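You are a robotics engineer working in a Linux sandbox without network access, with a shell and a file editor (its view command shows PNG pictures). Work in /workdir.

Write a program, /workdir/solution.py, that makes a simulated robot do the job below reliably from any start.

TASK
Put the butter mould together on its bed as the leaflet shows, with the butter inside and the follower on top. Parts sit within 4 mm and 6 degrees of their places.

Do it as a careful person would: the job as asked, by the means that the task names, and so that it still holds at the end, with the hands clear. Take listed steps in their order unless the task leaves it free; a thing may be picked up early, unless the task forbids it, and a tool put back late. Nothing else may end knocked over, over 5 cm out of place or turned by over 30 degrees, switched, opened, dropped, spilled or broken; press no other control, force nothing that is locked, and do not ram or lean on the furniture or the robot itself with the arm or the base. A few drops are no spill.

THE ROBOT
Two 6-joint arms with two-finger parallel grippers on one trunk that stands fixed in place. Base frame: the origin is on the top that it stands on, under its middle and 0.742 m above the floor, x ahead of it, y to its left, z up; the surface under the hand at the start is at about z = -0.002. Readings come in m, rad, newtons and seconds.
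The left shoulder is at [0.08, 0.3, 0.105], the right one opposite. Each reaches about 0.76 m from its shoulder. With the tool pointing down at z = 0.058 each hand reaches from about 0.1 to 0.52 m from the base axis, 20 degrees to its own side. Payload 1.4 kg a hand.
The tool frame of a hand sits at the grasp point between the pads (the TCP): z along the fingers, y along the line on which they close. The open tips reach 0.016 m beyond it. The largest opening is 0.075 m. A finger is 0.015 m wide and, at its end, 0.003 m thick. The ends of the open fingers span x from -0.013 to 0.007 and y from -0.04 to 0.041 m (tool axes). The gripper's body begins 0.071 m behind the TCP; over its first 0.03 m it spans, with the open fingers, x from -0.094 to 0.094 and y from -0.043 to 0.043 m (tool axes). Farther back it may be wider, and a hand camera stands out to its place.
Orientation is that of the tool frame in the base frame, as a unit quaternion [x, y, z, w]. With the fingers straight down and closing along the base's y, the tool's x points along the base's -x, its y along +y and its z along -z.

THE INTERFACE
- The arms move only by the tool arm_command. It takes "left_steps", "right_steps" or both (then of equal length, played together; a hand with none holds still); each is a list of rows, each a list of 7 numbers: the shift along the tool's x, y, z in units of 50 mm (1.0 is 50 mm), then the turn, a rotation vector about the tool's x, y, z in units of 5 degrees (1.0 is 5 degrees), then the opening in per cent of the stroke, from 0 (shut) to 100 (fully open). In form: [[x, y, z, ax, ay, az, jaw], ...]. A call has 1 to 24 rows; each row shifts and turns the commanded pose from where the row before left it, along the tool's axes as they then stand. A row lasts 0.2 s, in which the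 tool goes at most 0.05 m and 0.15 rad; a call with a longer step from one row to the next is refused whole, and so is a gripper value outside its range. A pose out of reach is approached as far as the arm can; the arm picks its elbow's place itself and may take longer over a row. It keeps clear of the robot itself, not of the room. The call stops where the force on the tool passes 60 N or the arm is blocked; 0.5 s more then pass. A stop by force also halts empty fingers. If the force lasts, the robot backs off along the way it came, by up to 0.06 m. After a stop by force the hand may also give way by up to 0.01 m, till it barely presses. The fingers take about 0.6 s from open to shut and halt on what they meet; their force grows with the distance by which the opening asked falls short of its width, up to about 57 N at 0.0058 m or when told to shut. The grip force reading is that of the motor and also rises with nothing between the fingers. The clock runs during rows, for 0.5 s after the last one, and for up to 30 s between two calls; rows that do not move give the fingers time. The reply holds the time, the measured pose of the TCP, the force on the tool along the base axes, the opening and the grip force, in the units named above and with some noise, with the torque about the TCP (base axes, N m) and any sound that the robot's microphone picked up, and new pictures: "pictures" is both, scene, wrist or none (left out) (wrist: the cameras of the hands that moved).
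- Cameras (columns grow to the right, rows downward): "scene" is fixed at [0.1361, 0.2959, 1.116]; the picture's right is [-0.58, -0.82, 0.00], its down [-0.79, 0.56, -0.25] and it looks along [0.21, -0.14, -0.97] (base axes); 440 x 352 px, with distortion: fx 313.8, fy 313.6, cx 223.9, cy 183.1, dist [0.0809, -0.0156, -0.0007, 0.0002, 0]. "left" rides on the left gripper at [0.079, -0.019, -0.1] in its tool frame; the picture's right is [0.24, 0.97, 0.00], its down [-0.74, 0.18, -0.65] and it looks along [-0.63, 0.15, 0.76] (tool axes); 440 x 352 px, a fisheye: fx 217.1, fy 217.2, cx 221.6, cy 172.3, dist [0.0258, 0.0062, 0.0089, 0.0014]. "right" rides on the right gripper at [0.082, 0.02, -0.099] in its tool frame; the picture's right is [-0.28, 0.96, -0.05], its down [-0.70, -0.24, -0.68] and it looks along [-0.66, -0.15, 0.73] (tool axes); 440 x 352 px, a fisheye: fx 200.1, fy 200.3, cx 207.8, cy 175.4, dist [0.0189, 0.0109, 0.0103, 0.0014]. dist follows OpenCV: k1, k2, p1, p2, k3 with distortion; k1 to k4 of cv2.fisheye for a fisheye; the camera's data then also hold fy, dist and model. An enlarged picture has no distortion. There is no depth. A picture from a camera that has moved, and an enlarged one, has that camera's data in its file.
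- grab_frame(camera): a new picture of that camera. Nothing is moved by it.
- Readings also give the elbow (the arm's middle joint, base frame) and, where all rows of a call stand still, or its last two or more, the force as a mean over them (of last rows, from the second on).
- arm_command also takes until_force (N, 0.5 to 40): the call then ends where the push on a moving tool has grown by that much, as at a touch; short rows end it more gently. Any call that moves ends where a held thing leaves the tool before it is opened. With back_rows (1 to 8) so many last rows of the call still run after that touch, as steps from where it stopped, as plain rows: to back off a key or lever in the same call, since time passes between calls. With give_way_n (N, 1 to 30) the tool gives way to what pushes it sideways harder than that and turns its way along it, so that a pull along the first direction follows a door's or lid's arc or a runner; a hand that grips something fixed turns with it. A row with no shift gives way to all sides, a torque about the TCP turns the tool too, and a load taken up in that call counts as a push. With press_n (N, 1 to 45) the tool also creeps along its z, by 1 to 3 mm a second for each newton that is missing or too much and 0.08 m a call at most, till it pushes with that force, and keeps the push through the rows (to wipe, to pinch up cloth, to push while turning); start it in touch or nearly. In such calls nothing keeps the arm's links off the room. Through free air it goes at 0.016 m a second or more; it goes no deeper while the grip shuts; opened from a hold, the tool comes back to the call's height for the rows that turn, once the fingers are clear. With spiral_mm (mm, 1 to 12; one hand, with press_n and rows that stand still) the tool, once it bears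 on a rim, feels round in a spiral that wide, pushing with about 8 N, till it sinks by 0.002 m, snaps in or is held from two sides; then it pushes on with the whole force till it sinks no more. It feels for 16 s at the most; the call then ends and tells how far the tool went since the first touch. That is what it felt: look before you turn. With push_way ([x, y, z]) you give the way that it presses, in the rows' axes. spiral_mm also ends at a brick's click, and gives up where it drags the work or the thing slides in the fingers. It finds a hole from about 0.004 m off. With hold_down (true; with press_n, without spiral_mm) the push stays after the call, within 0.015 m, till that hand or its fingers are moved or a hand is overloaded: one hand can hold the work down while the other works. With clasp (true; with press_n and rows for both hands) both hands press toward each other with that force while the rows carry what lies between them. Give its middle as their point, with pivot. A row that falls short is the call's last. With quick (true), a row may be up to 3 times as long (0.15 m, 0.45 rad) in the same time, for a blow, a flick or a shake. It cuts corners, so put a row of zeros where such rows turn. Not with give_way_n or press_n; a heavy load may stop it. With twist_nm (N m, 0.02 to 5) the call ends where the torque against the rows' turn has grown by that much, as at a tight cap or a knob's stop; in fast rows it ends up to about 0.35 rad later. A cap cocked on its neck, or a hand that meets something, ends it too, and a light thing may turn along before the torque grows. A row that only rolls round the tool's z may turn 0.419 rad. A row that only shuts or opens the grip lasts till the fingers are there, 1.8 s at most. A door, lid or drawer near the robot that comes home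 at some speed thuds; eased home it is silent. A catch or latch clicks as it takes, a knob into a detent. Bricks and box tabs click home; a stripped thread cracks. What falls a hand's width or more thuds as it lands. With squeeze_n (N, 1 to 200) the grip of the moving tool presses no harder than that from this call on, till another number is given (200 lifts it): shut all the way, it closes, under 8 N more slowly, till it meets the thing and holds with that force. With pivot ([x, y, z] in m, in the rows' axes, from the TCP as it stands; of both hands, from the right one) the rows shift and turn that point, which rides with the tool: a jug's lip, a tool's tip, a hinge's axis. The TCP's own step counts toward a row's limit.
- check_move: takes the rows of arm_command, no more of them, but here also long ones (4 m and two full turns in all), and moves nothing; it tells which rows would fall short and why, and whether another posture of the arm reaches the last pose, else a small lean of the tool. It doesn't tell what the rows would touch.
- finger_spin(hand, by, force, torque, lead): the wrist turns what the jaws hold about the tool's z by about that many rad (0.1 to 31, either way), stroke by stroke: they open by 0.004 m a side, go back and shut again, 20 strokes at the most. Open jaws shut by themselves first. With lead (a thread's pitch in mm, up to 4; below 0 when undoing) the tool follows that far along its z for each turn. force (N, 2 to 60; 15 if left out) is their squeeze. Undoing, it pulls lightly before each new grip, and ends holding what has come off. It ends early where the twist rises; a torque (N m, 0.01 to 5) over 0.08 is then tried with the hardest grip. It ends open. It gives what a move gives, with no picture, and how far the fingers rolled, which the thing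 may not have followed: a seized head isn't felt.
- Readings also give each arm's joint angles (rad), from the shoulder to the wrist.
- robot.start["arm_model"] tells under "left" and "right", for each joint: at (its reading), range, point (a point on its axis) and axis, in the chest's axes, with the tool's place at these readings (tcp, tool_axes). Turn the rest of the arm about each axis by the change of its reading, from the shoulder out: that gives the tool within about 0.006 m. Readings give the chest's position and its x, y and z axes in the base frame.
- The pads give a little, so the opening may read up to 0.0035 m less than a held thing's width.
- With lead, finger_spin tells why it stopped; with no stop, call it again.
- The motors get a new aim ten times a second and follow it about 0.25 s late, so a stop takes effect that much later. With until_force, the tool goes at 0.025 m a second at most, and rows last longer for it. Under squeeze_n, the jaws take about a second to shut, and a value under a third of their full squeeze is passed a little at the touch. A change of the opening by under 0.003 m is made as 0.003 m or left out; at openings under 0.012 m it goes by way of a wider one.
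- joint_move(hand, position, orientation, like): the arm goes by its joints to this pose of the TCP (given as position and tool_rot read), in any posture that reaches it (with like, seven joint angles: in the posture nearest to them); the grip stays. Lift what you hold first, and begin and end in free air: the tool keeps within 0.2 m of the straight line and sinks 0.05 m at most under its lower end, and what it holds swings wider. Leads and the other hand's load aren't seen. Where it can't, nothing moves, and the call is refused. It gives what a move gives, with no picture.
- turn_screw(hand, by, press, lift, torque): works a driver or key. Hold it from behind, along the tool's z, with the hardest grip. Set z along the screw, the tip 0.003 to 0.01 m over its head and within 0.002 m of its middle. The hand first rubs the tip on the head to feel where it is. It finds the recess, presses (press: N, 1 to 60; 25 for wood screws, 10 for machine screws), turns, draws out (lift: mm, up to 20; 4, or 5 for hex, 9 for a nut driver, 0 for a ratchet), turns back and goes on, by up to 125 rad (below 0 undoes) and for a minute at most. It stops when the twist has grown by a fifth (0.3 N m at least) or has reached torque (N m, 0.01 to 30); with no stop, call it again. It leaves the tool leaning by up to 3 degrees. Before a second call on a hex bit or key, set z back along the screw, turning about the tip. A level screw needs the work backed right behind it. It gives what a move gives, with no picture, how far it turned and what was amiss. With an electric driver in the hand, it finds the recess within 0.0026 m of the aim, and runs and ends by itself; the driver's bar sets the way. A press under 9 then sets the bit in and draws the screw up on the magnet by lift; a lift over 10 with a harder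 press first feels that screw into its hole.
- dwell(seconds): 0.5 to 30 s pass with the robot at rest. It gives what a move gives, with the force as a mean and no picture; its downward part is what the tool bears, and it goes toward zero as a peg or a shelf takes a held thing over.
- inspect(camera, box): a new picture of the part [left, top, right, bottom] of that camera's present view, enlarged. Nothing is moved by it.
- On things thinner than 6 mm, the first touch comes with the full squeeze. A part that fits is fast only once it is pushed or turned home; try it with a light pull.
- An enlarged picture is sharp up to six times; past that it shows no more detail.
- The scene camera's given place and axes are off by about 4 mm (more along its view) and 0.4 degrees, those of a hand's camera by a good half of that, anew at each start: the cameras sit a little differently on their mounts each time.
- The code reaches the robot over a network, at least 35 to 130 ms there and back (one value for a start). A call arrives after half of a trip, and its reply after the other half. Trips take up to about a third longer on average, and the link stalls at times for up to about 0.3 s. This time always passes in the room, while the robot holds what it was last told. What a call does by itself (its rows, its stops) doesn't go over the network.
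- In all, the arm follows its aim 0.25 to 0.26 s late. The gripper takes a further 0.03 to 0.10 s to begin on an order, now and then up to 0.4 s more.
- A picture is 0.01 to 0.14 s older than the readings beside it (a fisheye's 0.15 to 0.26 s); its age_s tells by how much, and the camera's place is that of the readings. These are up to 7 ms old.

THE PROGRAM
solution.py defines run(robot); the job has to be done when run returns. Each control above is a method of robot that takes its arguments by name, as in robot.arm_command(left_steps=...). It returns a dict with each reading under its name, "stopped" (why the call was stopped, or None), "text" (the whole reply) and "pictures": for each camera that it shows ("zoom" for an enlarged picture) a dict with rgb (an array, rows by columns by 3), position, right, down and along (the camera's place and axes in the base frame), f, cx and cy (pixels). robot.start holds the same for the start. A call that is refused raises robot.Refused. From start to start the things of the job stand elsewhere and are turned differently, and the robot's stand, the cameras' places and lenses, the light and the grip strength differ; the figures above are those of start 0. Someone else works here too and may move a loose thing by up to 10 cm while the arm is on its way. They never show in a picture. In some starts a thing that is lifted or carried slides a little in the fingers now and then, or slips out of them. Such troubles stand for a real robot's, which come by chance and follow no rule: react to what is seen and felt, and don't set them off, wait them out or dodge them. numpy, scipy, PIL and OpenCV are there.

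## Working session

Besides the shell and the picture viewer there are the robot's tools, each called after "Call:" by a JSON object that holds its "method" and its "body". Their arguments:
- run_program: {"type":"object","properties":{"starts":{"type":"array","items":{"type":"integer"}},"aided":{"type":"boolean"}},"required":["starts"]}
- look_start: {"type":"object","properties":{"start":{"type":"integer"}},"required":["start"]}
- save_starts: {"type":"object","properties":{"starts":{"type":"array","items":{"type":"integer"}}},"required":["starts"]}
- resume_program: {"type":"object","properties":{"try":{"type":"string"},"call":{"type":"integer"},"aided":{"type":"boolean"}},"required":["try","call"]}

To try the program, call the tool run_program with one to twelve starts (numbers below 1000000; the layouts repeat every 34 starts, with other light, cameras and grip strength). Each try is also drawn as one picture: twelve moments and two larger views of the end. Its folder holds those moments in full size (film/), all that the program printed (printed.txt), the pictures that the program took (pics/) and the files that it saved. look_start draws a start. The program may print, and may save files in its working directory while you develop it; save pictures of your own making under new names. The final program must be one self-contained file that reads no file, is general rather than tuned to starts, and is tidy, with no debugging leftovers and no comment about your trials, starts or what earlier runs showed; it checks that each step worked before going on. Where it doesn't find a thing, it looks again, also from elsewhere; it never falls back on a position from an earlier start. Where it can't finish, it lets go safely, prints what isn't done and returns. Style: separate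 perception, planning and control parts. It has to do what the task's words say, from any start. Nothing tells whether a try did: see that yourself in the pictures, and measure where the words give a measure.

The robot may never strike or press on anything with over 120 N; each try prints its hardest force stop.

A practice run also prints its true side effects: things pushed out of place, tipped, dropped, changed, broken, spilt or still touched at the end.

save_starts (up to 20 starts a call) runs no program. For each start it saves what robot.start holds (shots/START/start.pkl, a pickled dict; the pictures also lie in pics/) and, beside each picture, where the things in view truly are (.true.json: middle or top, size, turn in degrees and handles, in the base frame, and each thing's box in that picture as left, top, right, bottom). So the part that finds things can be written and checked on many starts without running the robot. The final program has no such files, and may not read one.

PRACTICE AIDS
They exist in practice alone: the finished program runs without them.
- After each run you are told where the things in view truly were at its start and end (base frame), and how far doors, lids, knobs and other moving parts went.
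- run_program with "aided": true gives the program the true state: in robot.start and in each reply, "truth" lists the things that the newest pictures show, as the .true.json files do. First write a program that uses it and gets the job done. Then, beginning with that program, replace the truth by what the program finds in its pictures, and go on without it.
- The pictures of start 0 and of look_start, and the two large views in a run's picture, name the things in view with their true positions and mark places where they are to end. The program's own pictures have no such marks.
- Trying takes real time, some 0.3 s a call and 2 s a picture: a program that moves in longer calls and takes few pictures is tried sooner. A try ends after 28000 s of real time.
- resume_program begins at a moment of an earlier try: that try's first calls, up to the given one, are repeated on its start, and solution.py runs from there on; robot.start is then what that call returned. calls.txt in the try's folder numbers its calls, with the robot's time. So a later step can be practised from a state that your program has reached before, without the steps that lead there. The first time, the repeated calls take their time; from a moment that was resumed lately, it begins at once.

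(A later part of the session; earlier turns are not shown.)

View /tmp/a.png

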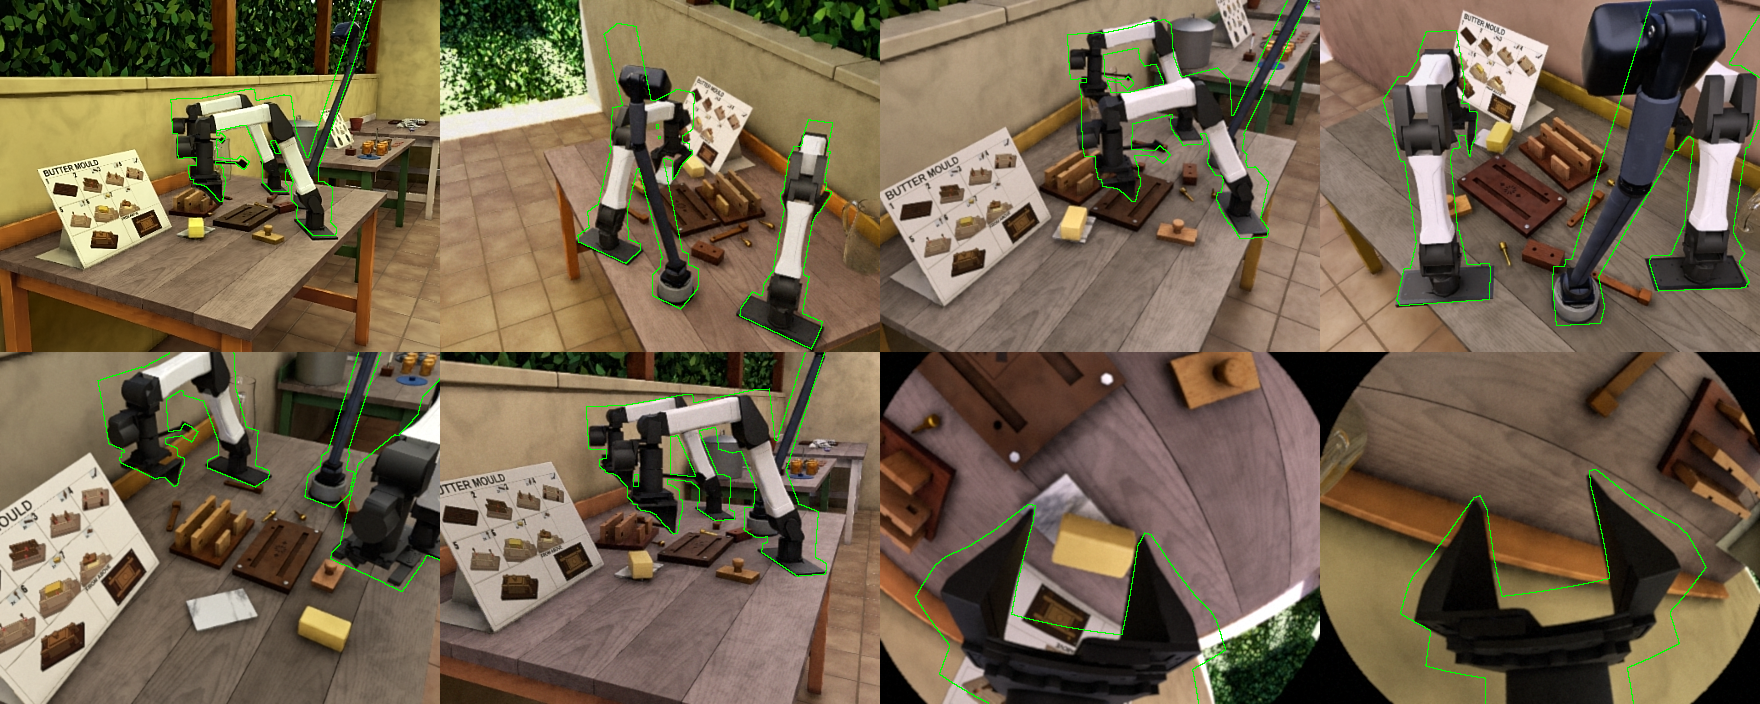

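```bash
cd /workdir && ls -la . src dev
```

```text
.:
total 52
drwxr-xr-x  8 agent agent 4096 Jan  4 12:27 .
drwxr-xr-x 22 root  root  4096 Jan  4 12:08 ..
drwxr-xr-x  2 agent agent 4096 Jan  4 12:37 dev
-rw-r--r--  1 agent agent  792 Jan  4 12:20 mont.py
drwxr-xr-x  2 agent agent 4096 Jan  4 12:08 pics
drwxr-xr-x  8 agent agent 4096 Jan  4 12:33 runs
drwxr-xr-x 43 agent agent 4096 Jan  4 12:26 shots
-rw-r--r--  1 agent agent 9788 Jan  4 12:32 solution.py
drwxr-xr-x  2 agent agent 4096 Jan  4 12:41 src
drwxr-xr-x  3 agent agent 4096 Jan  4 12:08 start0

dev:
total 51440
drwxr-xr-x 2 agent agent     4096 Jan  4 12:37 .
drwxr-xr-x 8 agent agent     4096 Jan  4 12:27 ..
-rw-r--r-- 1 agent agent     2079 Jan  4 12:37 ba.py
-rw-r--r-- 1 agent agent     1981 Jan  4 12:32 basic.py
-rw-r--r-- 1 agent agent 52635293 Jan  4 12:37 cal.pkl
-rw-r--r-- 1 agent agent     1687 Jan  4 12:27 e1.py
-rw-r--r-- 1 agent agent     2279 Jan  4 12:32 e2.py
-rw-r--r-- 1 agent agent      735 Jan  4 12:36 lib.py
-rw-r--r-- 1 agent agent     2517 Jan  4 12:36 pshapes.py
-rw-r--r-- 1 agent agent     1783 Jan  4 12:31 rect.py

src:
total 52
drwxr-xr-x 2 agent agent  4096 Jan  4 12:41 .
drwxr-xr-x 8 agent agent  4096 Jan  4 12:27 ..
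-rw-r--r-- 1 agent agent  5528 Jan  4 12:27 a_head.py
-rw-r--r-- 1 agent agent  8658 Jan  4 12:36 b_shapes.py
-rw-r--r-- 1 agent agent  9455 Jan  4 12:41 c_kit.py
-rw-r--r-- 1 agent agent 12216 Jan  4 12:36 d_vision.py
```

```bash
cd /workdir && cat src/a_head.py src/b_shapes.py
```

```text
"""Assembles the butter mould: sides, ends, tie bars, pins, butter, follower.

The file has five parts: geometry and models, perception, planning, control, and the job itself.
Poses are 4x4 matrices, lengths are metres and angles radians unless a name says otherwise.
"""
import itertools

import cv2
import numpy as np
from scipy import ndimage
from scipy.spatial import ConvexHull
from scipy.spatial.transform import Rotation

cv2.setNumThreads(1)

MM = 0.001
DEG = np.pi / 180
UP = np.array([0.0, 0.0, 1.0])
HANDS = ("left", "right")


class Trouble(Exception):
    """A step did not work."""


# ======================================================================================
# Geometry
# ======================================================================================

def unit(v):
    v = np.asarray(v, float)
    return v / np.maximum(np.linalg.norm(v, axis=-1, keepdims=True), 1e-12)


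def norm(v):
    return np.linalg.norm(v, axis=-1)


def wrap(angle):
    return (angle + np.pi) % (2 * np.pi) - np.pi


def pose(rotation=None, position=(0, 0, 0)):
    out = np.eye(4)
    if rotation is not None:
        out[:3, :3] = rotation
    out[:3, 3] = position
    return out


def shift(x=0.0, y=0.0, z=0.0):
    return pose(None, (x, y, z))


def turn(x=0.0, y=0.0, z=0.0):
    return pose(cv2.Rodrigues(np.array([x, y, z], float))[0])


def inverse(t):
    out = np.zeros_like(t)
    back = np.swapaxes(t[..., :3, :3], -1, -2)
    out[..., :3, :3] = back
    out[..., :3, 3] = -np.einsum("...ij,...j->...i", back, t[..., :3, 3])
    out[..., 3, 3] = 1
    return out


def apply(t, points):
    return np.asarray(points, float) @ t[:3, :3].T + t[:3, 3]


def rotvec(rotation):
    return Rotation.from_matrix(rotation[..., :3, :3]).as_rotvec()


def nudged(t, twist):
    """The pose shifted by twist[:3] and turned by twist[3:] in its own axes."""
    return t @ shift(*twist[:3]) @ turn(*twist[3:])


def twist_between(a, b):
    """The twist for which nudged(a, twist) is b."""
    step = inverse(a) @ b
    return np.concatenate([step[..., :3, 3], rotvec(step)], axis=-1)


def blend(a, b, share):
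    return nudged(a, twist_between(a, b) * share)


def heading(t):
    return np.arctan2(t[1, 0], t[0, 0])


def lean(t):
    """The angle between the pose's z axis and the vertical."""
    return np.arccos(np.clip(t[2, 2], -1, 1))


def axis_turns(axis, angles):
    """Rotation matrices about the x (0), y (1) or z (2) axis."""
    i, j = (axis + 1) % 3, (axis + 2) % 3
    out = np.zeros(np.shape(angles) + (3, 3))
    out[..., axis, axis] = 1
    out[..., i, i] = out[..., j, j] = np.cos(angles)
    out[..., j, i] = np.sin(angles)
    out[..., i, j] = -np.sin(angles)
    return out


class Kinematics:
    """One arm. Its joints are swing, shoulder, elbow, wrist pitch, wrist yaw and roll."""

    SHOULDER_OUT, SHOULDER_HEIGHT = 0.02, 0.105
    UPPER, FORE, FORE_BEND, WRIST = 0.264, 0.25224, 0.24017, 0.074
    TOOL = np.array([0.0441, 0.0, 0.16625])
    LOW = np.array([-2.58, -1.535, 0.30, -1.535, -1.535, -2.059])
    HIGH = np.array([2.58, 2.059, 3.05, 1.535, 1.535, 2.059])

    def __init__(self, hand):
        self.side = 1 if hand == "left" else -1
        self.foot = np.array([0.06, 0.3 * self.side, 0.0])

    def chain(self, q):
        """Shoulder, elbow, wrist pitch and wrist yaw points, and the tool pose."""
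        q = np.asarray(q, float)
        out = np.stack([np.cos(q[..., 0]), np.sin(q[..., 0]), 0 * q[..., 0]], -1)
        points = [self.foot + self.SHOULDER_OUT * out + self.SHOULDER_HEIGHT * UP]
        pitch = q[..., 1] + q[..., 2] + q[..., 3]
        links = ((self.UPPER, q[..., 1]), (self.FORE, q[..., 1] + q[..., 2] - self.FORE_BEND), (self.WRIST, pitch))
        for length, angle in links:
            points.append(points[-1] + length * (np.sin(angle)[..., None] * out + np.cos(angle)[..., None] * UP))
        tool = np.zeros(q.shape[:-1] + (4, 4))
        tool[..., :3, :3] = (axis_turns(2, q[..., 0]) @ axis_turns(1, pitch)
                             @ axis_turns(0, q[..., 4]) @ axis_turns(2, q[..., 5]))
        tool[..., :3, 3] = points[-1] + tool[..., :3, :3] @ self.TOOL
        tool[..., 3, 3] = 1
        return np.stack(points, -2), tool

    def forward(self, q):
        return self.chain(q)[1]

    def solve(self, tool):
        """Joint angles for tool poses; margin() tells whether the arm can take them."""
        wrist = tool[..., :3, 3] - tool[..., :3, :3] @ self.TOOL - self.foot
        swing = np.arctan2(wrist[..., 1], wrist[..., 0])
        r = axis_turns(2, -swing) @ tool[..., :3, :3]
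        pitch = np.arctan2(r[..., 0, 2], r[..., 2, 2]) % (2 * np.pi)
        yaw = -np.arcsin(np.clip(r[..., 1, 2], -1, 1))
        roll = np.arctan2(r[..., 1, 0], r[..., 1, 1])
        out = norm(wrist[..., :2]) - self.SHOULDER_OUT - self.WRIST * np.sin(pitch)
        up = wrist[..., 2] - self.SHOULDER_HEIGHT - self.WRIST * np.cos(pitch)
        cosine = (out ** 2 + up ** 2 - self.UPPER ** 2 - self.FORE ** 2) / (2 * self.UPPER * self.FORE)
        bend = np.arccos(np.clip(cosine, -1, 1)) - np.maximum(cosine - 1, 0)
        shoulder = np.arctan2(out, up) - np.arctan2(self.FORE * np.sin(bend), self.UPPER + self.FORE * np.cos(bend))
        elbow = bend + self.FORE_BEND
        return np.stack([swing, shoulder, elbow, pitch - shoulder - elbow, yaw, roll], -1)

    def margin(self, q):
        """The angle left to the nearest joint limit; negative where out of reach."""
        return np.minimum(q - self.LOW, self.HIGH - q).min(-1)


# ======================================================================================
# Models of the things
# ======================================================================================

TABLE, WALNUT, MAPLE, TEAK, BRASS, BUTTER, BEECH, STEEL, HOLE, ROBOT = range(10)
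COLOURS = np.array([(95, 90, 78), (84, 54, 38), (170, 132, 74), (92, 52, 22), (150, 95, 25), (215, 195, 95),
                    (150, 112, 72), (190, 195, 190), (20, 14, 10), (26, 26, 25)], float)
TINT_AXES = np.array([(0.25, 0.35, 0.15), (0.9, 0.0, -0.9), (0.6, -1.2, 0.6)], np.float32)


def tint(rgb):
    """Lightness, warmth and redness; their differences do not depend on exposure or colour cast."""
    return np.log(np.asarray(rgb, np.float32) + 10) @ TINT_AXES.T


class Shape:
    """Convex solids, given in mm, with sample points along the edges that a camera can see."""

    def __init__(self, scale=1.0, spacing=1.5):
        self.mm, self.spacing = scale * MM, spacing
        self.hulls, self.materials, self.planes, self.lines, self.blocks = [], [], [], [], []

    def line(self, a, b, radius=(0, 0), outward=(0, 0, 0), hand=0, crease=False):
        """An edge. With a radius it is the outline of a rounded part, on one hand of its core."""
        a, b = np.array(a, float), np.array(b, float)
        count = max(1, int(norm(b - a) / self.spacing))
        for share in (np.arange(count) + 0.5) / count:
            self.lines.append([*(a + share * (b - a)), *unit(b - a), radius[0] + share * (radius[1] - radius[0]),
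                               *outward, hand, crease])

    def ring(self, x, y, z, radius):
        for a in np.linspace(0, 2 * np.pi, int(2 * np.pi * radius / self.spacing) + 4, endpoint=False):
            c, s = np.cos(a), np.sin(a)
            self.lines.append([x + radius * c, y + radius * s, z, -s, c, 0, 0, 0, 0, 0, 0, 0])

    def solid(self, points, material, edges=True):
        hull = ConvexHull(np.array(points, float))
        self.hulls.append(hull.points[hull.vertices] * self.mm)
        self.materials.append(material)
        self.planes.append(np.unique(hull.equations.round(5), axis=0))
        for i, j in [(i, j) for i, near in enumerate(hull.neighbors) for j in near if edges and i < j]:
            if hull.equations[i, :3] @ hull.equations[j, :3] < 0.8:
                self.line(*hull.points[np.intersect1d(hull.simplices[i], hull.simplices[j])], crease=True)

    def box(self, spans, material, cuts=(), edges=True):
        """A box given by its three spans, less the boxes in cuts."""
        pieces = [np.array(spans, float)]
        for cut in np.array(cuts, float):
            left = []
            for piece in pieces:
                if (piece[:, 0] >= cut[:, 1]).any() or (piece[:, 1] <= cut[:, 0]).any():
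                    left.append(piece)
                    continue
                for axis, end in itertools.product((1, 0, 2), (0, 1)):
                    if piece[axis, 0] < cut[axis, end] < piece[axis, 1]:
                        left.append(piece.copy())
                        left[-1][axis, 1 - end] = piece[axis, end] = cut[axis, end]
            pieces = left
        for piece in pieces:
            self.solid(list(itertools.product(*piece)), material, edges)

    def rounded_box(self, spans, radius, material):
        core = np.array(spans, float) + (radius, -radius)
        corners = np.array(list(itertools.product(*core)))
        signs = np.array(list(itertools.product((-1, 1), repeat=3)))
        self.solid(np.concatenate([corners + signs * way * radius for way in np.eye(3)]), material, False)
        for i, j in itertools.combinations(range(8), 2):
            if signs[i] @ signs[j] == 1:
                for hand in (-1, 0, 1):
                    self.line(corners[i], corners[j], (radius, radius), unit(signs[i] + signs[j]), hand)

    def turned(self, profile, material, x=0.0, y=0.0, rings=()):
        """A convex round part on an upright axis, from its (height, radius) profile."""
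        angles = np.arange(12) * np.pi / 6
        self.solid([(x + r * np.cos(a), y + r * np.sin(a), z) for z, r in profile for a in angles], material, False)
        for (z0, r0), (z1, r1) in zip(profile, profile[1:]):
            for hand in (-1, 1) if abs(z1 - z0) > 3 else ():
                self.line((x, y, z0), (x, y, z1), (r0, r1), hand=hand)
        for i in rings:
            self.ring(x, y, *profile[i])

    def hole(self, x, y, z, radius):
        self.turned([(z - 1, radius), (z + 0.05, radius)], HOLE, x, y, rings=[1])

    def finish(self, *blocks):
        """Packs the shape for use; blocks are the boxes that a hand has to keep off."""
        rows = np.array(self.lines, float).reshape(-1, 12)
        rows = rows[np.unique((rows[:, [0, 1, 2, 10]] * (1, 1, 1, 9) / self.spacing * 1.5).round(), axis=0,
                              return_index=True)[1]]
        across = unit(np.cross(rows[:, 3:6], (0.21, 0.47, 0.86)))
        filled = 0
        for a in np.arange(8) * np.pi / 4:
            probe = rows[:, :3] + 0.3 * (np.cos(a) * across + np.sin(a) * np.cross(rows[:, 3:6], across))
            filled = filled + np.any([(probe @ p[:, :3].T + p[:, 3]).max(1, initial=-9) < 0 for p in self.planes], 0)
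        rows = rows[(rows[:, 11] == 0) | ((filled != 4) & (filled != 8))]
        self.cores, self.tangents, self.radii = rows[:, :3] * self.mm, rows[:, 3:6], rows[:, 6] * self.mm
        self.outwards, self.hands = rows[:, 7:10], rows[:, 10]
        self.owners = np.concatenate([np.full(len(p), i) for i, p in enumerate(self.planes)])
        self.planes = np.concatenate(self.planes) * (1, 1, 1, self.mm) + (0, 0, 0, 0.02 * MM)
        self.materials = np.array(self.materials)
        self.corners = np.concatenate(self.hulls)
        self.centre = (self.corners.min(0) + self.corners.max(0)) / 2
        self.radius = norm(self.corners - self.centre).max()
        self.blocks = np.array(blocks, float).reshape(-1, 3, 2) * self.mm
        return self

    def edges(self, eye):
        """Edge points and their directions as seen from a point, hidden ones included."""
        sight = unit(self.cores - eye)
        aside = unit(np.cross(self.tangents, sight)) * self.hands[:, None]
        bevel = norm(self.outwards) > 0
        facing = np.where(self.hands == 0, -(sight * self.outwards).sum(1) - 0.1, (aside * self.outwards).sum(1))
        keep = ~bevel | (facing > 0.707)
        points = self.cores + self.radii[:, None] * np.where(self.hands[:, None] == 0, self.outwards, aside)
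        return points[keep], self.tangents[keep]

    def cast(self, eye, rays):
        """For each ray, one over the length to its first hit (0 for none) and the material there."""
        near, material = np.zeros(len(rays)), np.zeros(len(rays), int)
        to_centre = self.centre - eye
        aimed = np.flatnonzero(norm(np.cross(unit(rays), to_centre)) < self.radius)
        height = self.planes[:, :3] @ eye + self.planes[:, 3]
        front = height > 0
        solids = np.intersect1d(self.owners[front], self.owners[~front])
        if len(aimed) and len(solids):
            bounds = []
            for side, pick in ((front, np.minimum), (~front, np.maximum)):
                side = side & np.isin(self.owners, solids)
                slopes = (self.planes[side, :3] / -height[side, None]).astype(np.float32)
                bounds.append(pick.reduceat(slopes @ rays[aimed].T.astype(np.float32),
                                            np.searchsorted(self.owners[side], solids)))
            hits = np.where(bounds[0] > np.maximum(bounds[1], 0), bounds[0], 0)
            near[aimed], material[aimed] = hits.max(0), self.materials[solids[hits.argmax(0)]]
        return near, material


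def about(centre, size):
    return centre - size / 2, centre + size / 2


class Frame:
    """A pose that rides on another one, or stands in the world."""

    def __init__(self, local=None, parent=None):
        self.local, self.parent = np.eye(4) if local is None else local, parent

    @property
    def world(self):
        return self.local if self.parent is None else self.parent.world @ self.local

    def lineage(self):
        return [self] + (self.parent.lineage() if self.parent else [])

    def attach(self, parent):
        self.local = self.world if parent is None else inverse(parent.world) @ self.world
        self.parent = parent


class Body(Frame):
    """A shape at a pose."""

    def __init__(self, kind, shape, local=None, parent=None):
        super().__init__(local, parent)
        self.kind, self.shape = kind, shape

    @property
    def centre(self):
        return apply(self.world, self.shape.centre)
```

```bash
cd /workdir && cat src/c_kit.py src/d_vision.py
```

```text
class Kit:
    """The mould's parts at one scale, and where they belong on the bed and in the holder.

    The bed's frame has its origin in the middle of the mould's floor, x along the grooves and
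    y toward the pin holes. A part's origin is in the middle of its underside; a bar's lies under
    its head, with x toward the tip, and a pin's in its head, with z away from the tip.
    """

    PIN_SLOPE = 7.5 * DEG

    def __init__(self, scale):
        self.scale, self.mm = scale, scale * MM
        spacings = dict(bed=2, holder=3, side=1.5, end=1.5, bar=1, pin=0.7, butter=2, follower=1.5, block=2)
        self.shapes = {kind: getattr(self, kind)(Shape(scale, spacing)) for kind, spacing in spacings.items()}

    def at(self, x=0.0, y=0.0, z=0.0, degrees=0.0):
        return shift(x * self.mm, y * self.mm, z * self.mm) @ turn(z=degrees * DEG)

    def body(self, kind, local=None, parent=None):
        return Body(kind, self.shapes[kind], local, parent)

    @staticmethod
    def bed(shape):
        plate = [about(0, 269.6), (-75, 80), (-22, 0)]
        shape.box(plate, WALNUT, [[about(0, 211.6), about(y, 17.2), (-8, 1)] for y in (-37, 37)])
        bolts = list(itertools.product((-122, 122), (-60, 65)))
        for x, y in bolts:
            shape.solid([(x + 5.6 * np.sin(a), y + 5.6 * np.cos(a), z)
                         for a in np.arange(6) * np.pi / 3 for z in (0, 4)], STEEL)
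        for x in (-82, 82):
            shape.hole(x, 55, 0, 5.25)
        return shape.finish(plate, *[[about(x, 12), about(y, 12), (0, 4)] for x, y in bolts])

    @staticmethod
    def holder(shape):
        plate = [about(0, 236), about(0, 156), (0, 18)]
        shape.box(plate, TEAK)
        return shape.finish(plate)

    @staticmethod
    def side(shape):
        board = [about(0, 210), about(0, 16), (0, 66)]
        mortises = [[about(x, 19.8), (-9, 9), (29.6, 44)] for x in (-82, 82)]
        dados = [[about(x, 13.4), (2, 9), (-1, 67)] for x in (-58, 58)]
        shape.box(board, MAPLE, mortises + dados)
        return shape.finish(board)

    @staticmethod
    def end(shape):
        board = [about(0, 68.4), about(0, 12), (0, 58)]
        shape.rounded_box(board, 1.3, MAPLE)
        return shape.finish(board)

    @staticmethod
    def bar(shape):
        head, shaft = [about(0, 24), about(0, 26), (0, 24)], [(12, 121), about(0, 17.9), (0, 12)]
        shape.rounded_box(head, 2.0, TEAK)
        shape.solid(list(itertools.product(*shaft)) + list(itertools.product([127], about(0, 12.4), (2.4, 9.6))), TEAK)
        shape.hole(113, 0, 12, 4.1)
        return shape.finish(head, [(12, 127), about(0, 18), (0, 12)])

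    @staticmethod
    def pin(shape):
        shape.turned([(-8, 9), (6, 9), (8, 7)], BRASS, rings=[0, 1, 2])
        shape.turned([(-52, 2), (-46, 3.5), (-8, 3.5)], BRASS, rings=[0])
        return shape.finish([about(0, 17), about(0, 17), (-8, 8)], [about(0, 7), about(0, 7), (-52, -8)])

    @staticmethod
    def butter(shape):
        pat = [about(0, 98), about(0, 53), (0, 46)]
        shape.rounded_box(pat, 5.0, BUTTER)
        return shape.finish(pat)

    @staticmethod
    def follower(shape):
        plate = [about(0, 100.8), about(0, 55.8), (0, 18)]
        shape.rounded_box(plate, 2.0, BEECH)
        shape.turned([(18, 10.5), (41, 10.5)], BEECH)
        shape.turned([(41, 13), (43, 15), (51, 15), (53, 13)], BEECH, rings=[1, 2])
        return shape.finish(plate, [about(0, 28), about(0, 28), (18, 53)])

    @staticmethod
    def block(shape):
        block = [about(0, 90), about(0, 44), about(0, 32)]
        shape.box(block, TEAK)
        return shape.finish(block)

    def in_holder(self):
        return [("side", self.at(0, 6, 5)), ("side", self.at(0, 56, 5)),
                ("end", self.at(-55, -56, 5)), ("end", self.at(55, -56, 5))]

    def rests(self, kind):
        """The ways in which a thing can lie on a level top, the usual one first."""
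        quarter, half = turn(x=np.pi / 2), turn(x=np.pi)
        return {
            "bed": [self.at(z=22)],
            "holder": [self.at()],
            "side": [self.at(), self.at(0, 33, 8) @ quarter, self.at(0, -33, 8) @ quarter.T],
            "end": [self.at(), self.at(0, 29, 6) @ quarter],
            "bar": [self.at(-50), self.at(-50, 9, 13) @ turn(y=2 * DEG) @ quarter,
                    self.at(-50, -9, 13) @ turn(y=2 * DEG) @ quarter.T, self.at(-50, 0, 25) @ turn(y=6 * DEG) @ half],
            "pin": [self.at(-15, 0, 10) @ turn(y=self.PIN_SLOPE - np.pi / 2), self.at(z=8) @ half],
            "butter": [self.at(), self.at(0, 23, 26.5) @ quarter],
            "follower": [self.at()],
            "block": [self.at(z=16), self.at(z=22) @ quarter, self.at(z=45) @ turn(y=np.pi / 2)],
        }[kind]


def robot_shape(*boxes):
    shape = Shape()
    for spans in boxes:
        shape.box(spans, ROBOT, edges=False)
    return shape.finish(*boxes)


class Figure:
    """The bulk of one arm: solids that hide things from a camera, and balls that keep it off them."""

    FINGER = np.array([(16, -5, 6, 3), (-20, -32, 10, 11), (-37, -47, 12, 17), (-48, -66, 13, 24),
                       (-54, -90, 13, 26), (-71, -92, 13, 26)], float)     # z, least x, most x, thickness
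    PALM = robot_shape([(-100, 12), (-45, 45), (-92, -62)], [(-75, -13), (-31, 31), (-200, -92)])
    LINKS = [robot_shape([(-33, 33), (-38, 38), (-35, 295)]),
             robot_shape([(-92, -28), (-32, 32), (0, 280)], [(-92, 38), (-48, 48), (-38, 75)]),
             robot_shape([(-92, 36), (-38, 38), (-112, 35)])]
    CAMERA = robot_shape([(-16, 16), (-16, 16), (-20, 14)])

    def __init__(self, hand, mount):
        self.kin, self.tool = Kinematics(hand), Frame()
        self.camera = Frame(mount, self.tool)
        self.fingers = [Body("finger", self.finger(sign, 0.0), None, self.tool) for sign in (-1, 1)]
        self.gloves = [Body("robot", self.finger(sign, 1.0), None, finger) for sign, finger in zip((-1, 1), self.fingers)]
        self.links = [Body("robot", shape) for shape in self.LINKS]
        self.palm = Body("robot", self.PALM, None, self.tool)
        stalk = Shape()
        ends = np.array([(-20, 0, -120), mount[:3, 3] / MM - (0, 0, 5)])
        stalk.solid([end + (0, y, z) for end in ends for y in (-7, 7) for z in (-7, 7)], ROBOT, False)
        self.bracket = [Body("robot", self.CAMERA, None, self.camera), Body("robot", stalk.finish(), None, self.tool)]

    @classmethod
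    def finger(cls, sign, skin):
        shape = Shape(1.0, 1.0)
        for upper, lower in zip(cls.FINGER, cls.FINGER[1:]):
            shape.solid([(x, sign * y, z + skin) for z, x0, x1, thick in (upper, lower)
                         for x in (x0 - skin, x1 + skin) for y in (-0.3 * skin, thick + 2 * skin)], ROBOT)
        return shape.finish()

    def link_poses(self, q):
        q = np.asarray(q, float)
        points = self.kin.chain(q)[0]
        out = np.zeros(q.shape[:-1] + (3, 4, 4))
        out[..., :3, :3] = axis_turns(2, q[..., :1]) @ axis_turns(1, np.cumsum(q[..., 1:4], -1))
        out[..., :3, 3], out[..., 3, 3] = points[..., [0, 1, 3], :], 1
        return out

    def set(self, tool, opening):
        self.tool.local = tool
        for link, where in zip(self.links, self.link_poses(self.kin.solve(tool))):
            link.local = where
        for sign, finger in zip((-1, 1), self.fingers):
            finger.local = shift(y=sign * opening / 2)

    def solids(self, own_view):
        return self.gloves + [self.palm] + self.links + ([] if own_view else self.bracket)

    def hand_balls(self, opening):
        """Centres (tool frame) and radii of balls that cover the hand, with some room to spare."""
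        balls = []
        for z in (14.5, 10, 4, -4, -14, -26, -38, -50, -62):
            x0, x1, thick = (np.interp(-z, -self.FINGER[:, 0], self.FINGER[:, i]) for i in (1, 2, 3))
            r = thick / 2
            for x in np.linspace(x0 + r, x1 - r, int((x1 - x0) / max(thick, 9)) + 1):
                balls += [(x, sign * (opening / MM / 2 + r), z, r + (15 - z) * 0.07) for sign in (-1, 1)]
        balls += [(x, y, -80, 22) for x in (-84, -44, -4) for y in (-29, 0, 29)]
        balls += [(-50, 0, -112, 45), (-44, 0, -140, 40), (-44, 0, -170, 45)]
        camera = self.camera.local[:3, 3] / MM
        balls += [(*camera, 25), (*(0.65 * camera + (-7, 0, -45)), 14), (*(0.35 * camera + (-13, 0, -80)), 14)]
        return np.array(balls) * MM

    def arm_balls(self, q):
        """Centres (world) and radii of balls that cover upper arm, forearm and wrist."""
        local = np.array([(0, 0, 70, 45), (0, 0, 135, 42), (0, 0, 200, 42), (1, 0, 0, 58), (1, -55, 40, 55),
                          (1, -60, 110, 42), (1, -60, 175, 42), (2, 0, -74, 50), (2, -55, -55, 48), (2, -60, 0, 50)])
        poses = self.link_poses(q)[..., local[:, 0], :3, :]
        centres = poses[..., 3] + (poses[..., 0] * local[:, 1:2] + poses[..., 2] * local[:, 2:3]) * MM
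        return centres, local[:, 3] * MM


def robot_stand():
    """The arms' feet and the mast between them."""
    foot = robot_shape([(-40, 40), (-102, 102), (-10, 20)], [(-42, 52), (-45, 45), (0, 140)])
    mast = robot_shape([(-50, 50), (-50, 50), (-10, 70)], [(-40, 28), (-28, 28), (0, 130)])
    pole = robot_shape([(-22, 22), (-22, 22), (0, 750)])
    return [Body("robot", foot, shift(*Kinematics(hand).foot)) for hand in HANDS] + [
        Body("robot", mast), Body("robot", pole, shift(z=0.08) @ turn(y=-16 * DEG))]


# ======================================================================================
# Perception
# ======================================================================================

class Picture:
    """One picture with its lens; frame is the camera's pose."""

    def __init__(self, data, frame):
        self.rgb, self.frame = np.ascontiguousarray(data["rgb"]), frame
        self.focal = np.array([data["f"], data.get("fy", data["f"])])
        self.middle = np.array([data["cx"], data["cy"]]) - 0.5
        self.fisheye = data.get("model") == "fisheye"
        self.dist = np.array(data.get("dist", np.zeros(4)), float)[:4 if self.fisheye else 2]
        self.size = np.array(self.rgb.shape[1::-1])
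        self.smooth = cv2.GaussianBlur(self.rgb.astype(np.float32), (0, 0), 0.7)
        self.valid = np.zeros(self.rgb.shape[:2], bool)
        self.valid[2:-2, 2:-2] = True
        if self.fisheye:
            rows, columns = np.indices(self.valid.shape)
            self.valid &= np.hypot(columns - self.middle[0], rows - self.middle[1]) < 1.02 * self.focal[0]

    @staticmethod
    def placed(data):
        """The camera pose that comes with a picture."""
        axes = np.stack([data["right"], data["down"], data["along"]], 1)
        return pose(Rotation.from_matrix(axes).as_matrix(), data["position"])

    def bent(self, r):
        return r * (1 + sum(k * r ** (2 * i + 2) for i, k in enumerate(self.dist)))

    def project(self, points):
        p = apply(inverse(self.frame.world), points)
        aside = np.maximum(np.hypot(p[..., 0], p[..., 1]), 1e-9)
        if self.fisheye:
            r = np.minimum(np.arctan2(aside, p[..., 2]), 1.8)
        else:
            r = np.minimum(aside / np.maximum(p[..., 2], 1e-6), 1.3 if self.dist.any() else 20)
        return self.middle + self.focal * p[..., :2] * (self.bent(r) / aside)[..., None]

    def rays(self, pixels):
        flat = (np.asarray(pixels, float) - self.middle) / self.focal
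        r = seen = np.maximum(norm(flat), 1e-9)
        for _ in range(5):
            r = r * seen / self.bent(r)
        angle = r if self.fisheye else np.arctan(r)
        local = np.concatenate([flat * (np.sin(angle) / seen)[..., None], np.cos(angle)[..., None]], -1)
        return local @ self.frame.world[:3, :3].T

    @property
    def eye(self):
        return self.frame.world[:3, 3]

    def on_level(self, pixels, height):
        """Where the pixels' rays meet a level plane; far away if they do not."""
        rays = self.rays(pixels)
        return self.eye + rays * ((height - self.eye[2]) / np.minimum(rays[..., 2], -1e-3))[..., None]

    def shows(self, pixels):
        at = np.clip(np.rint(pixels), 0, self.size - 1).astype(int)
        return self.valid[at[..., 1], at[..., 0]]


def sample(image, pixels):
    """Interpolates an image at an array of pixel positions."""
    flat = np.asarray(pixels, np.float32).reshape(-1, 2)
    grid = np.concatenate([flat, np.zeros((512 - len(flat) % 512, 2), np.float32)]).reshape(-1, 512, 2)
    values = cv2.remap(image, grid, None, cv2.INTER_LINEAR, borderMode=cv2.BORDER_REPLICATE)
    return values.reshape((-1,) + image.shape[2:])[:len(flat)].reshape(np.shape(pixels)[:-1] + image.shape[2:])


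def cast(bodies, eye, rays):
    """For each ray, one over the length to its first hit, the material and the index of the body (or -1)."""
    near, material, which = np.zeros(len(rays)), np.full(len(rays), TABLE), np.full(len(rays), -1)
    for i, body in enumerate(bodies):
        back = inverse(body.world)
        hit, stuff = body.shape.cast(apply(back, eye), rays @ back[:3, :3].T)
        first = hit > near
        near[first], material[first], which[first] = hit[first], stuff[first], i
    return near, material, which


class Outline:
    """The edges of some bodies that a picture should show, and the edges found beside them."""

    PEAKS = 6

    def __init__(self, picture, bodies, others, gap=3.0):
        self.picture, self.bodies = picture, bodies
        eye, found = picture.eye, []
        for i, body in enumerate(bodies):
            world = body.world
            points, tangents = body.shape.edges(apply(inverse(world), eye))
            found.append(np.column_stack([apply(world, points), tangents @ world[:3, :3].T, np.full(len(points), i)]))
        rows = np.concatenate(found)
        pixels = picture.project(rows[:, :3])
        keep = picture.shows(pixels) & (norm(np.cross(unit(rows[:, :3] - eye), rows[:, 3:6])) > 0.15)
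        rows, pixels = rows[keep], pixels[keep]
        everything = list(bodies) + [body for body in others if body not in bodies]
        rays = rows[:, :3] - eye
        keep = np.flatnonzero(cast(everything, eye, rays)[0] < 1 + 0.6 * MM / norm(rays))
        keep = keep[np.unique(np.rint(pixels[keep] / gap) @ (1, 4096), return_index=True)[1]]
        rows, pixels = rows[keep], pixels[keep]
        along = unit(picture.project(rows[:, :3] + 0.1 * MM * rows[:, 3:6]) - pixels)
        normals = along[:, ::-1] * (1, -1)
        beside = np.concatenate([pixels + step * normals for step in (-1.5, 1.5)])
        sides = cast(everything, eye, picture.rays(beside))[1].reshape(2, -1)
        fingers = np.array([body.kind == "finger" for body in bodies])[rows[:, 6].astype(int)]
        keep = (sides == ROBOT).sum(0) == fingers
        self.points, self.owner = rows[keep, :3], rows[keep, 6].astype(int)
        self.pixels, self.normals, self.along, self.sides = pixels[keep], normals[keep], along[keep], sides[:, keep]

    def slopes(self, frames):
        """How far each edge point moves across its edge, in pixels, for a twist of each frame."""
        steps = self.picture.project(self.points[:, None] + 0.01 * MM * np.eye(3)) - self.pixels[:, None]
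        pull = (steps * self.normals[:, None]).sum(2) / (0.01 * MM)
        columns = []
        for frame in frames:
            world = frame.world
            sign = np.array([frame in body.lineage() for body in self.bodies], float)[self.owner]
            sign = (sign - (frame in self.picture.frame.lineage()))[:, None]
            columns += [sign * (pull @ world[:3, :3]), sign * (np.cross(self.points - world[:3, 3], pull) @ world[:3, :3])]
        return np.concatenate(columns, 1)

    def search(self, reach):
        """The offsets and merits of the best edges within reach pixels across each edge point."""
        steps = np.arange(-reach - 3, reach + 4)
        track = self.pixels[:, None] + steps[:, None] * self.normals[:, None]
        strips = [sample(self.picture.smooth, track + k * self.along[:, None]) for k in (-1.5, 0, 1.5)]
        mean = sum(strips) / 3
        level = ndimage.uniform_filter1d(mean, 9, axis=1) + 10
        rise = np.gradient(mean, axis=1)
        across = (rise / level) @ TINT_AXES.T
        slant = norm(((strips[2] - strips[0]) / 3 / level) @ TINT_AXES.T)
        strength, sharp = norm(across), norm(rise @ TINT_AXES.T)
        merit = np.clip(strength - 0.006, 0, None) / (strength + 0.025)
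        merit *= np.clip(1.3 - 1.5 * slant / (strength + 0.005), 0, 1) * self.picture.shows(track)
        change = tint(COLOURS)[self.sides[1]] - tint(COLOURS)[self.sides[0]]
        agree = (unit(across) * unit(change)[:, None]).sum(2)
        merit *= np.where(norm(change)[:, None] > 0.1, np.clip(0.6 + 0.7 * agree, 0.12, 1), 0.7)
        before, here, after = sharp[:, 2:-4], sharp[:, 3:-3], sharp[:, 4:-2]
        merit = merit[:, 3:-3] * ((here > before) & (here >= after))
        offset = steps[3:-3] + np.clip((after - before) / np.maximum(4 * here - 2 * (before + after), 1e-6), -1, 1)
        best = np.argsort(-merit, 1)[:, :min(self.PEAKS, reach)]
        return np.take_along_axis(offset, best, 1), np.take_along_axis(merit, best, 1)


def spread(shifts, turns):
    """The covariance of a pose from its standard deviations in mm and degrees."""
    return np.diag(np.concatenate([np.broadcast_to(shifts, 3) * MM, np.broadcast_to(turns, 3) * DEG]) ** 2)


class Fit:
    """Moves free frames until the bodies' edges lie on the edges in the pictures.

    free maps each frame to the covariance of its present pose. The unknowns are counted in
    standard deviations, so that this prior knowledge weighs in as a plain sum of squares.
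    """

    WEIGHT = 0.35

    def __init__(self, pictures, bodies, others, free):
        self.pictures, self.bodies, self.others = pictures, list(bodies), others
        self.frames = list(free)
        self.first = [frame.local for frame in self.frames]
        self.basis = np.zeros((6 * len(free), 6 * len(free)))
        for i, covariance in enumerate(free.values()):
            values, vectors = np.linalg.eigh(covariance)
            self.basis[6 * i:6 * i + 6, 6 * i:6 * i + 6] = vectors * np.sqrt(np.maximum(values, 0))
        self.basis = self.basis[:, np.abs(self.basis).max(0) > 1e-9]
        self.state = np.zeros(self.basis.shape[1])
        self.stiffness = np.eye(len(self.state))

    def gather(self, gap, reach=None):
        self.outlines = [Outline(picture, self.bodies, self.others, gap) for picture in self.pictures]
        self.slopes = np.concatenate([outline.slopes(self.frames) for outline in self.outlines]) @ self.basis
        if reach is None:
            reach = int(np.clip(2.5 * np.percentile(norm(self.slopes), 85), 5, 45)) if len(self.slopes) else 5
        offsets, merits = zip(*[outline.search(reach) for outline in self.outlines])
        self.offsets, self.merits = np.concatenate(offsets).astype(np.float32), np.concatenate(merits).astype(np.float32)
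        self.owner = np.concatenate([outline.owner for outline in self.outlines])
        self.gathered = self.state
        return reach

    def pulls(self, states, blur):
        misses = self.offsets.T[:, None] - ((states - self.gathered) @ self.slopes.T).astype(np.float32)
        return misses, self.merits.T[:, None] * np.exp(misses ** 2 * np.float32(-0.5 / blur ** 2))

    def scores(self, states, blur):
        return self.pulls(states, blur)[1].max(0).sum(1) - 0.5 * (states ** 2).sum(1)

    def descend(self, states, blur, rounds):
        size = len(self.state)
        squares = (self.slopes[:, :, None] * self.slopes[:, None]).reshape(-1, size * size)
        for _ in range(rounds):
            misses, weights = self.pulls(states, blur)
            weight = weights.max(0) * self.WEIGHT / min(blur, 2.0) ** 2
            miss = (weights ** 2 * misses).sum(0) / ((weights ** 2).sum(0) + 1e-12)
            stiffness = (weight @ squares).reshape(-1, size, size) + np.eye(size)
            states = states + np.linalg.solve(stiffness, ((weight * miss) @ self.slopes - states)[..., None])[..., 0]
        self.stiffness = stiffness[0]
        return states

    def adopt(self, state):
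        self.state = state
        for frame, first, twist in zip(self.frames, self.first, (self.basis @ state).reshape(-1, 6)):
            frame.local = nudged(first, twist)

    def search(self, tries=400):
        """Looks through all poses that the prior allows."""
        blur = max(self.gather(6.0) / 6, 1.5)
        states = np.random.default_rng(0).normal(size=(tries, len(self.state))) * np.linspace(0.2, 1.2, tries)[:, None]
        states = np.vstack([self.state, states[np.argsort(-self.scores(states, blur))[:24]]])
        while blur > 1.1:
            states = self.descend(states, blur, 3)
            blur *= 0.65
        self.adopt(states[np.argmax(self.scores(states, 1.3))])
        return self

    def refine(self, blurs=(2.0, 1.0)):
        for blur in blurs:
            self.gather(3.0, 5)
            self.adopt(self.descend(self.descend(self.state[None], blur, 4), 0.8 * blur, 4)[0])
        return self

    def support(self, *bodies):
        """How well the edges of these bodies, or of all, were found (0 to 1), and how many points tell so."""
        merit = self.pulls(self.state[None], 1.0)[1].max(0)[0]
        if bodies:
            merit = merit[np.isin(self.owner, [self.bodies.index(body) for body in bodies])]
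        return merit.sum() / max(len(merit), 1), len(merit)

    def covariance(self, frame):
        rows = self.basis[6 * self.frames.index(frame):][:6]
        return rows @ np.linalg.inv(self.stiffness) @ rows.T
```

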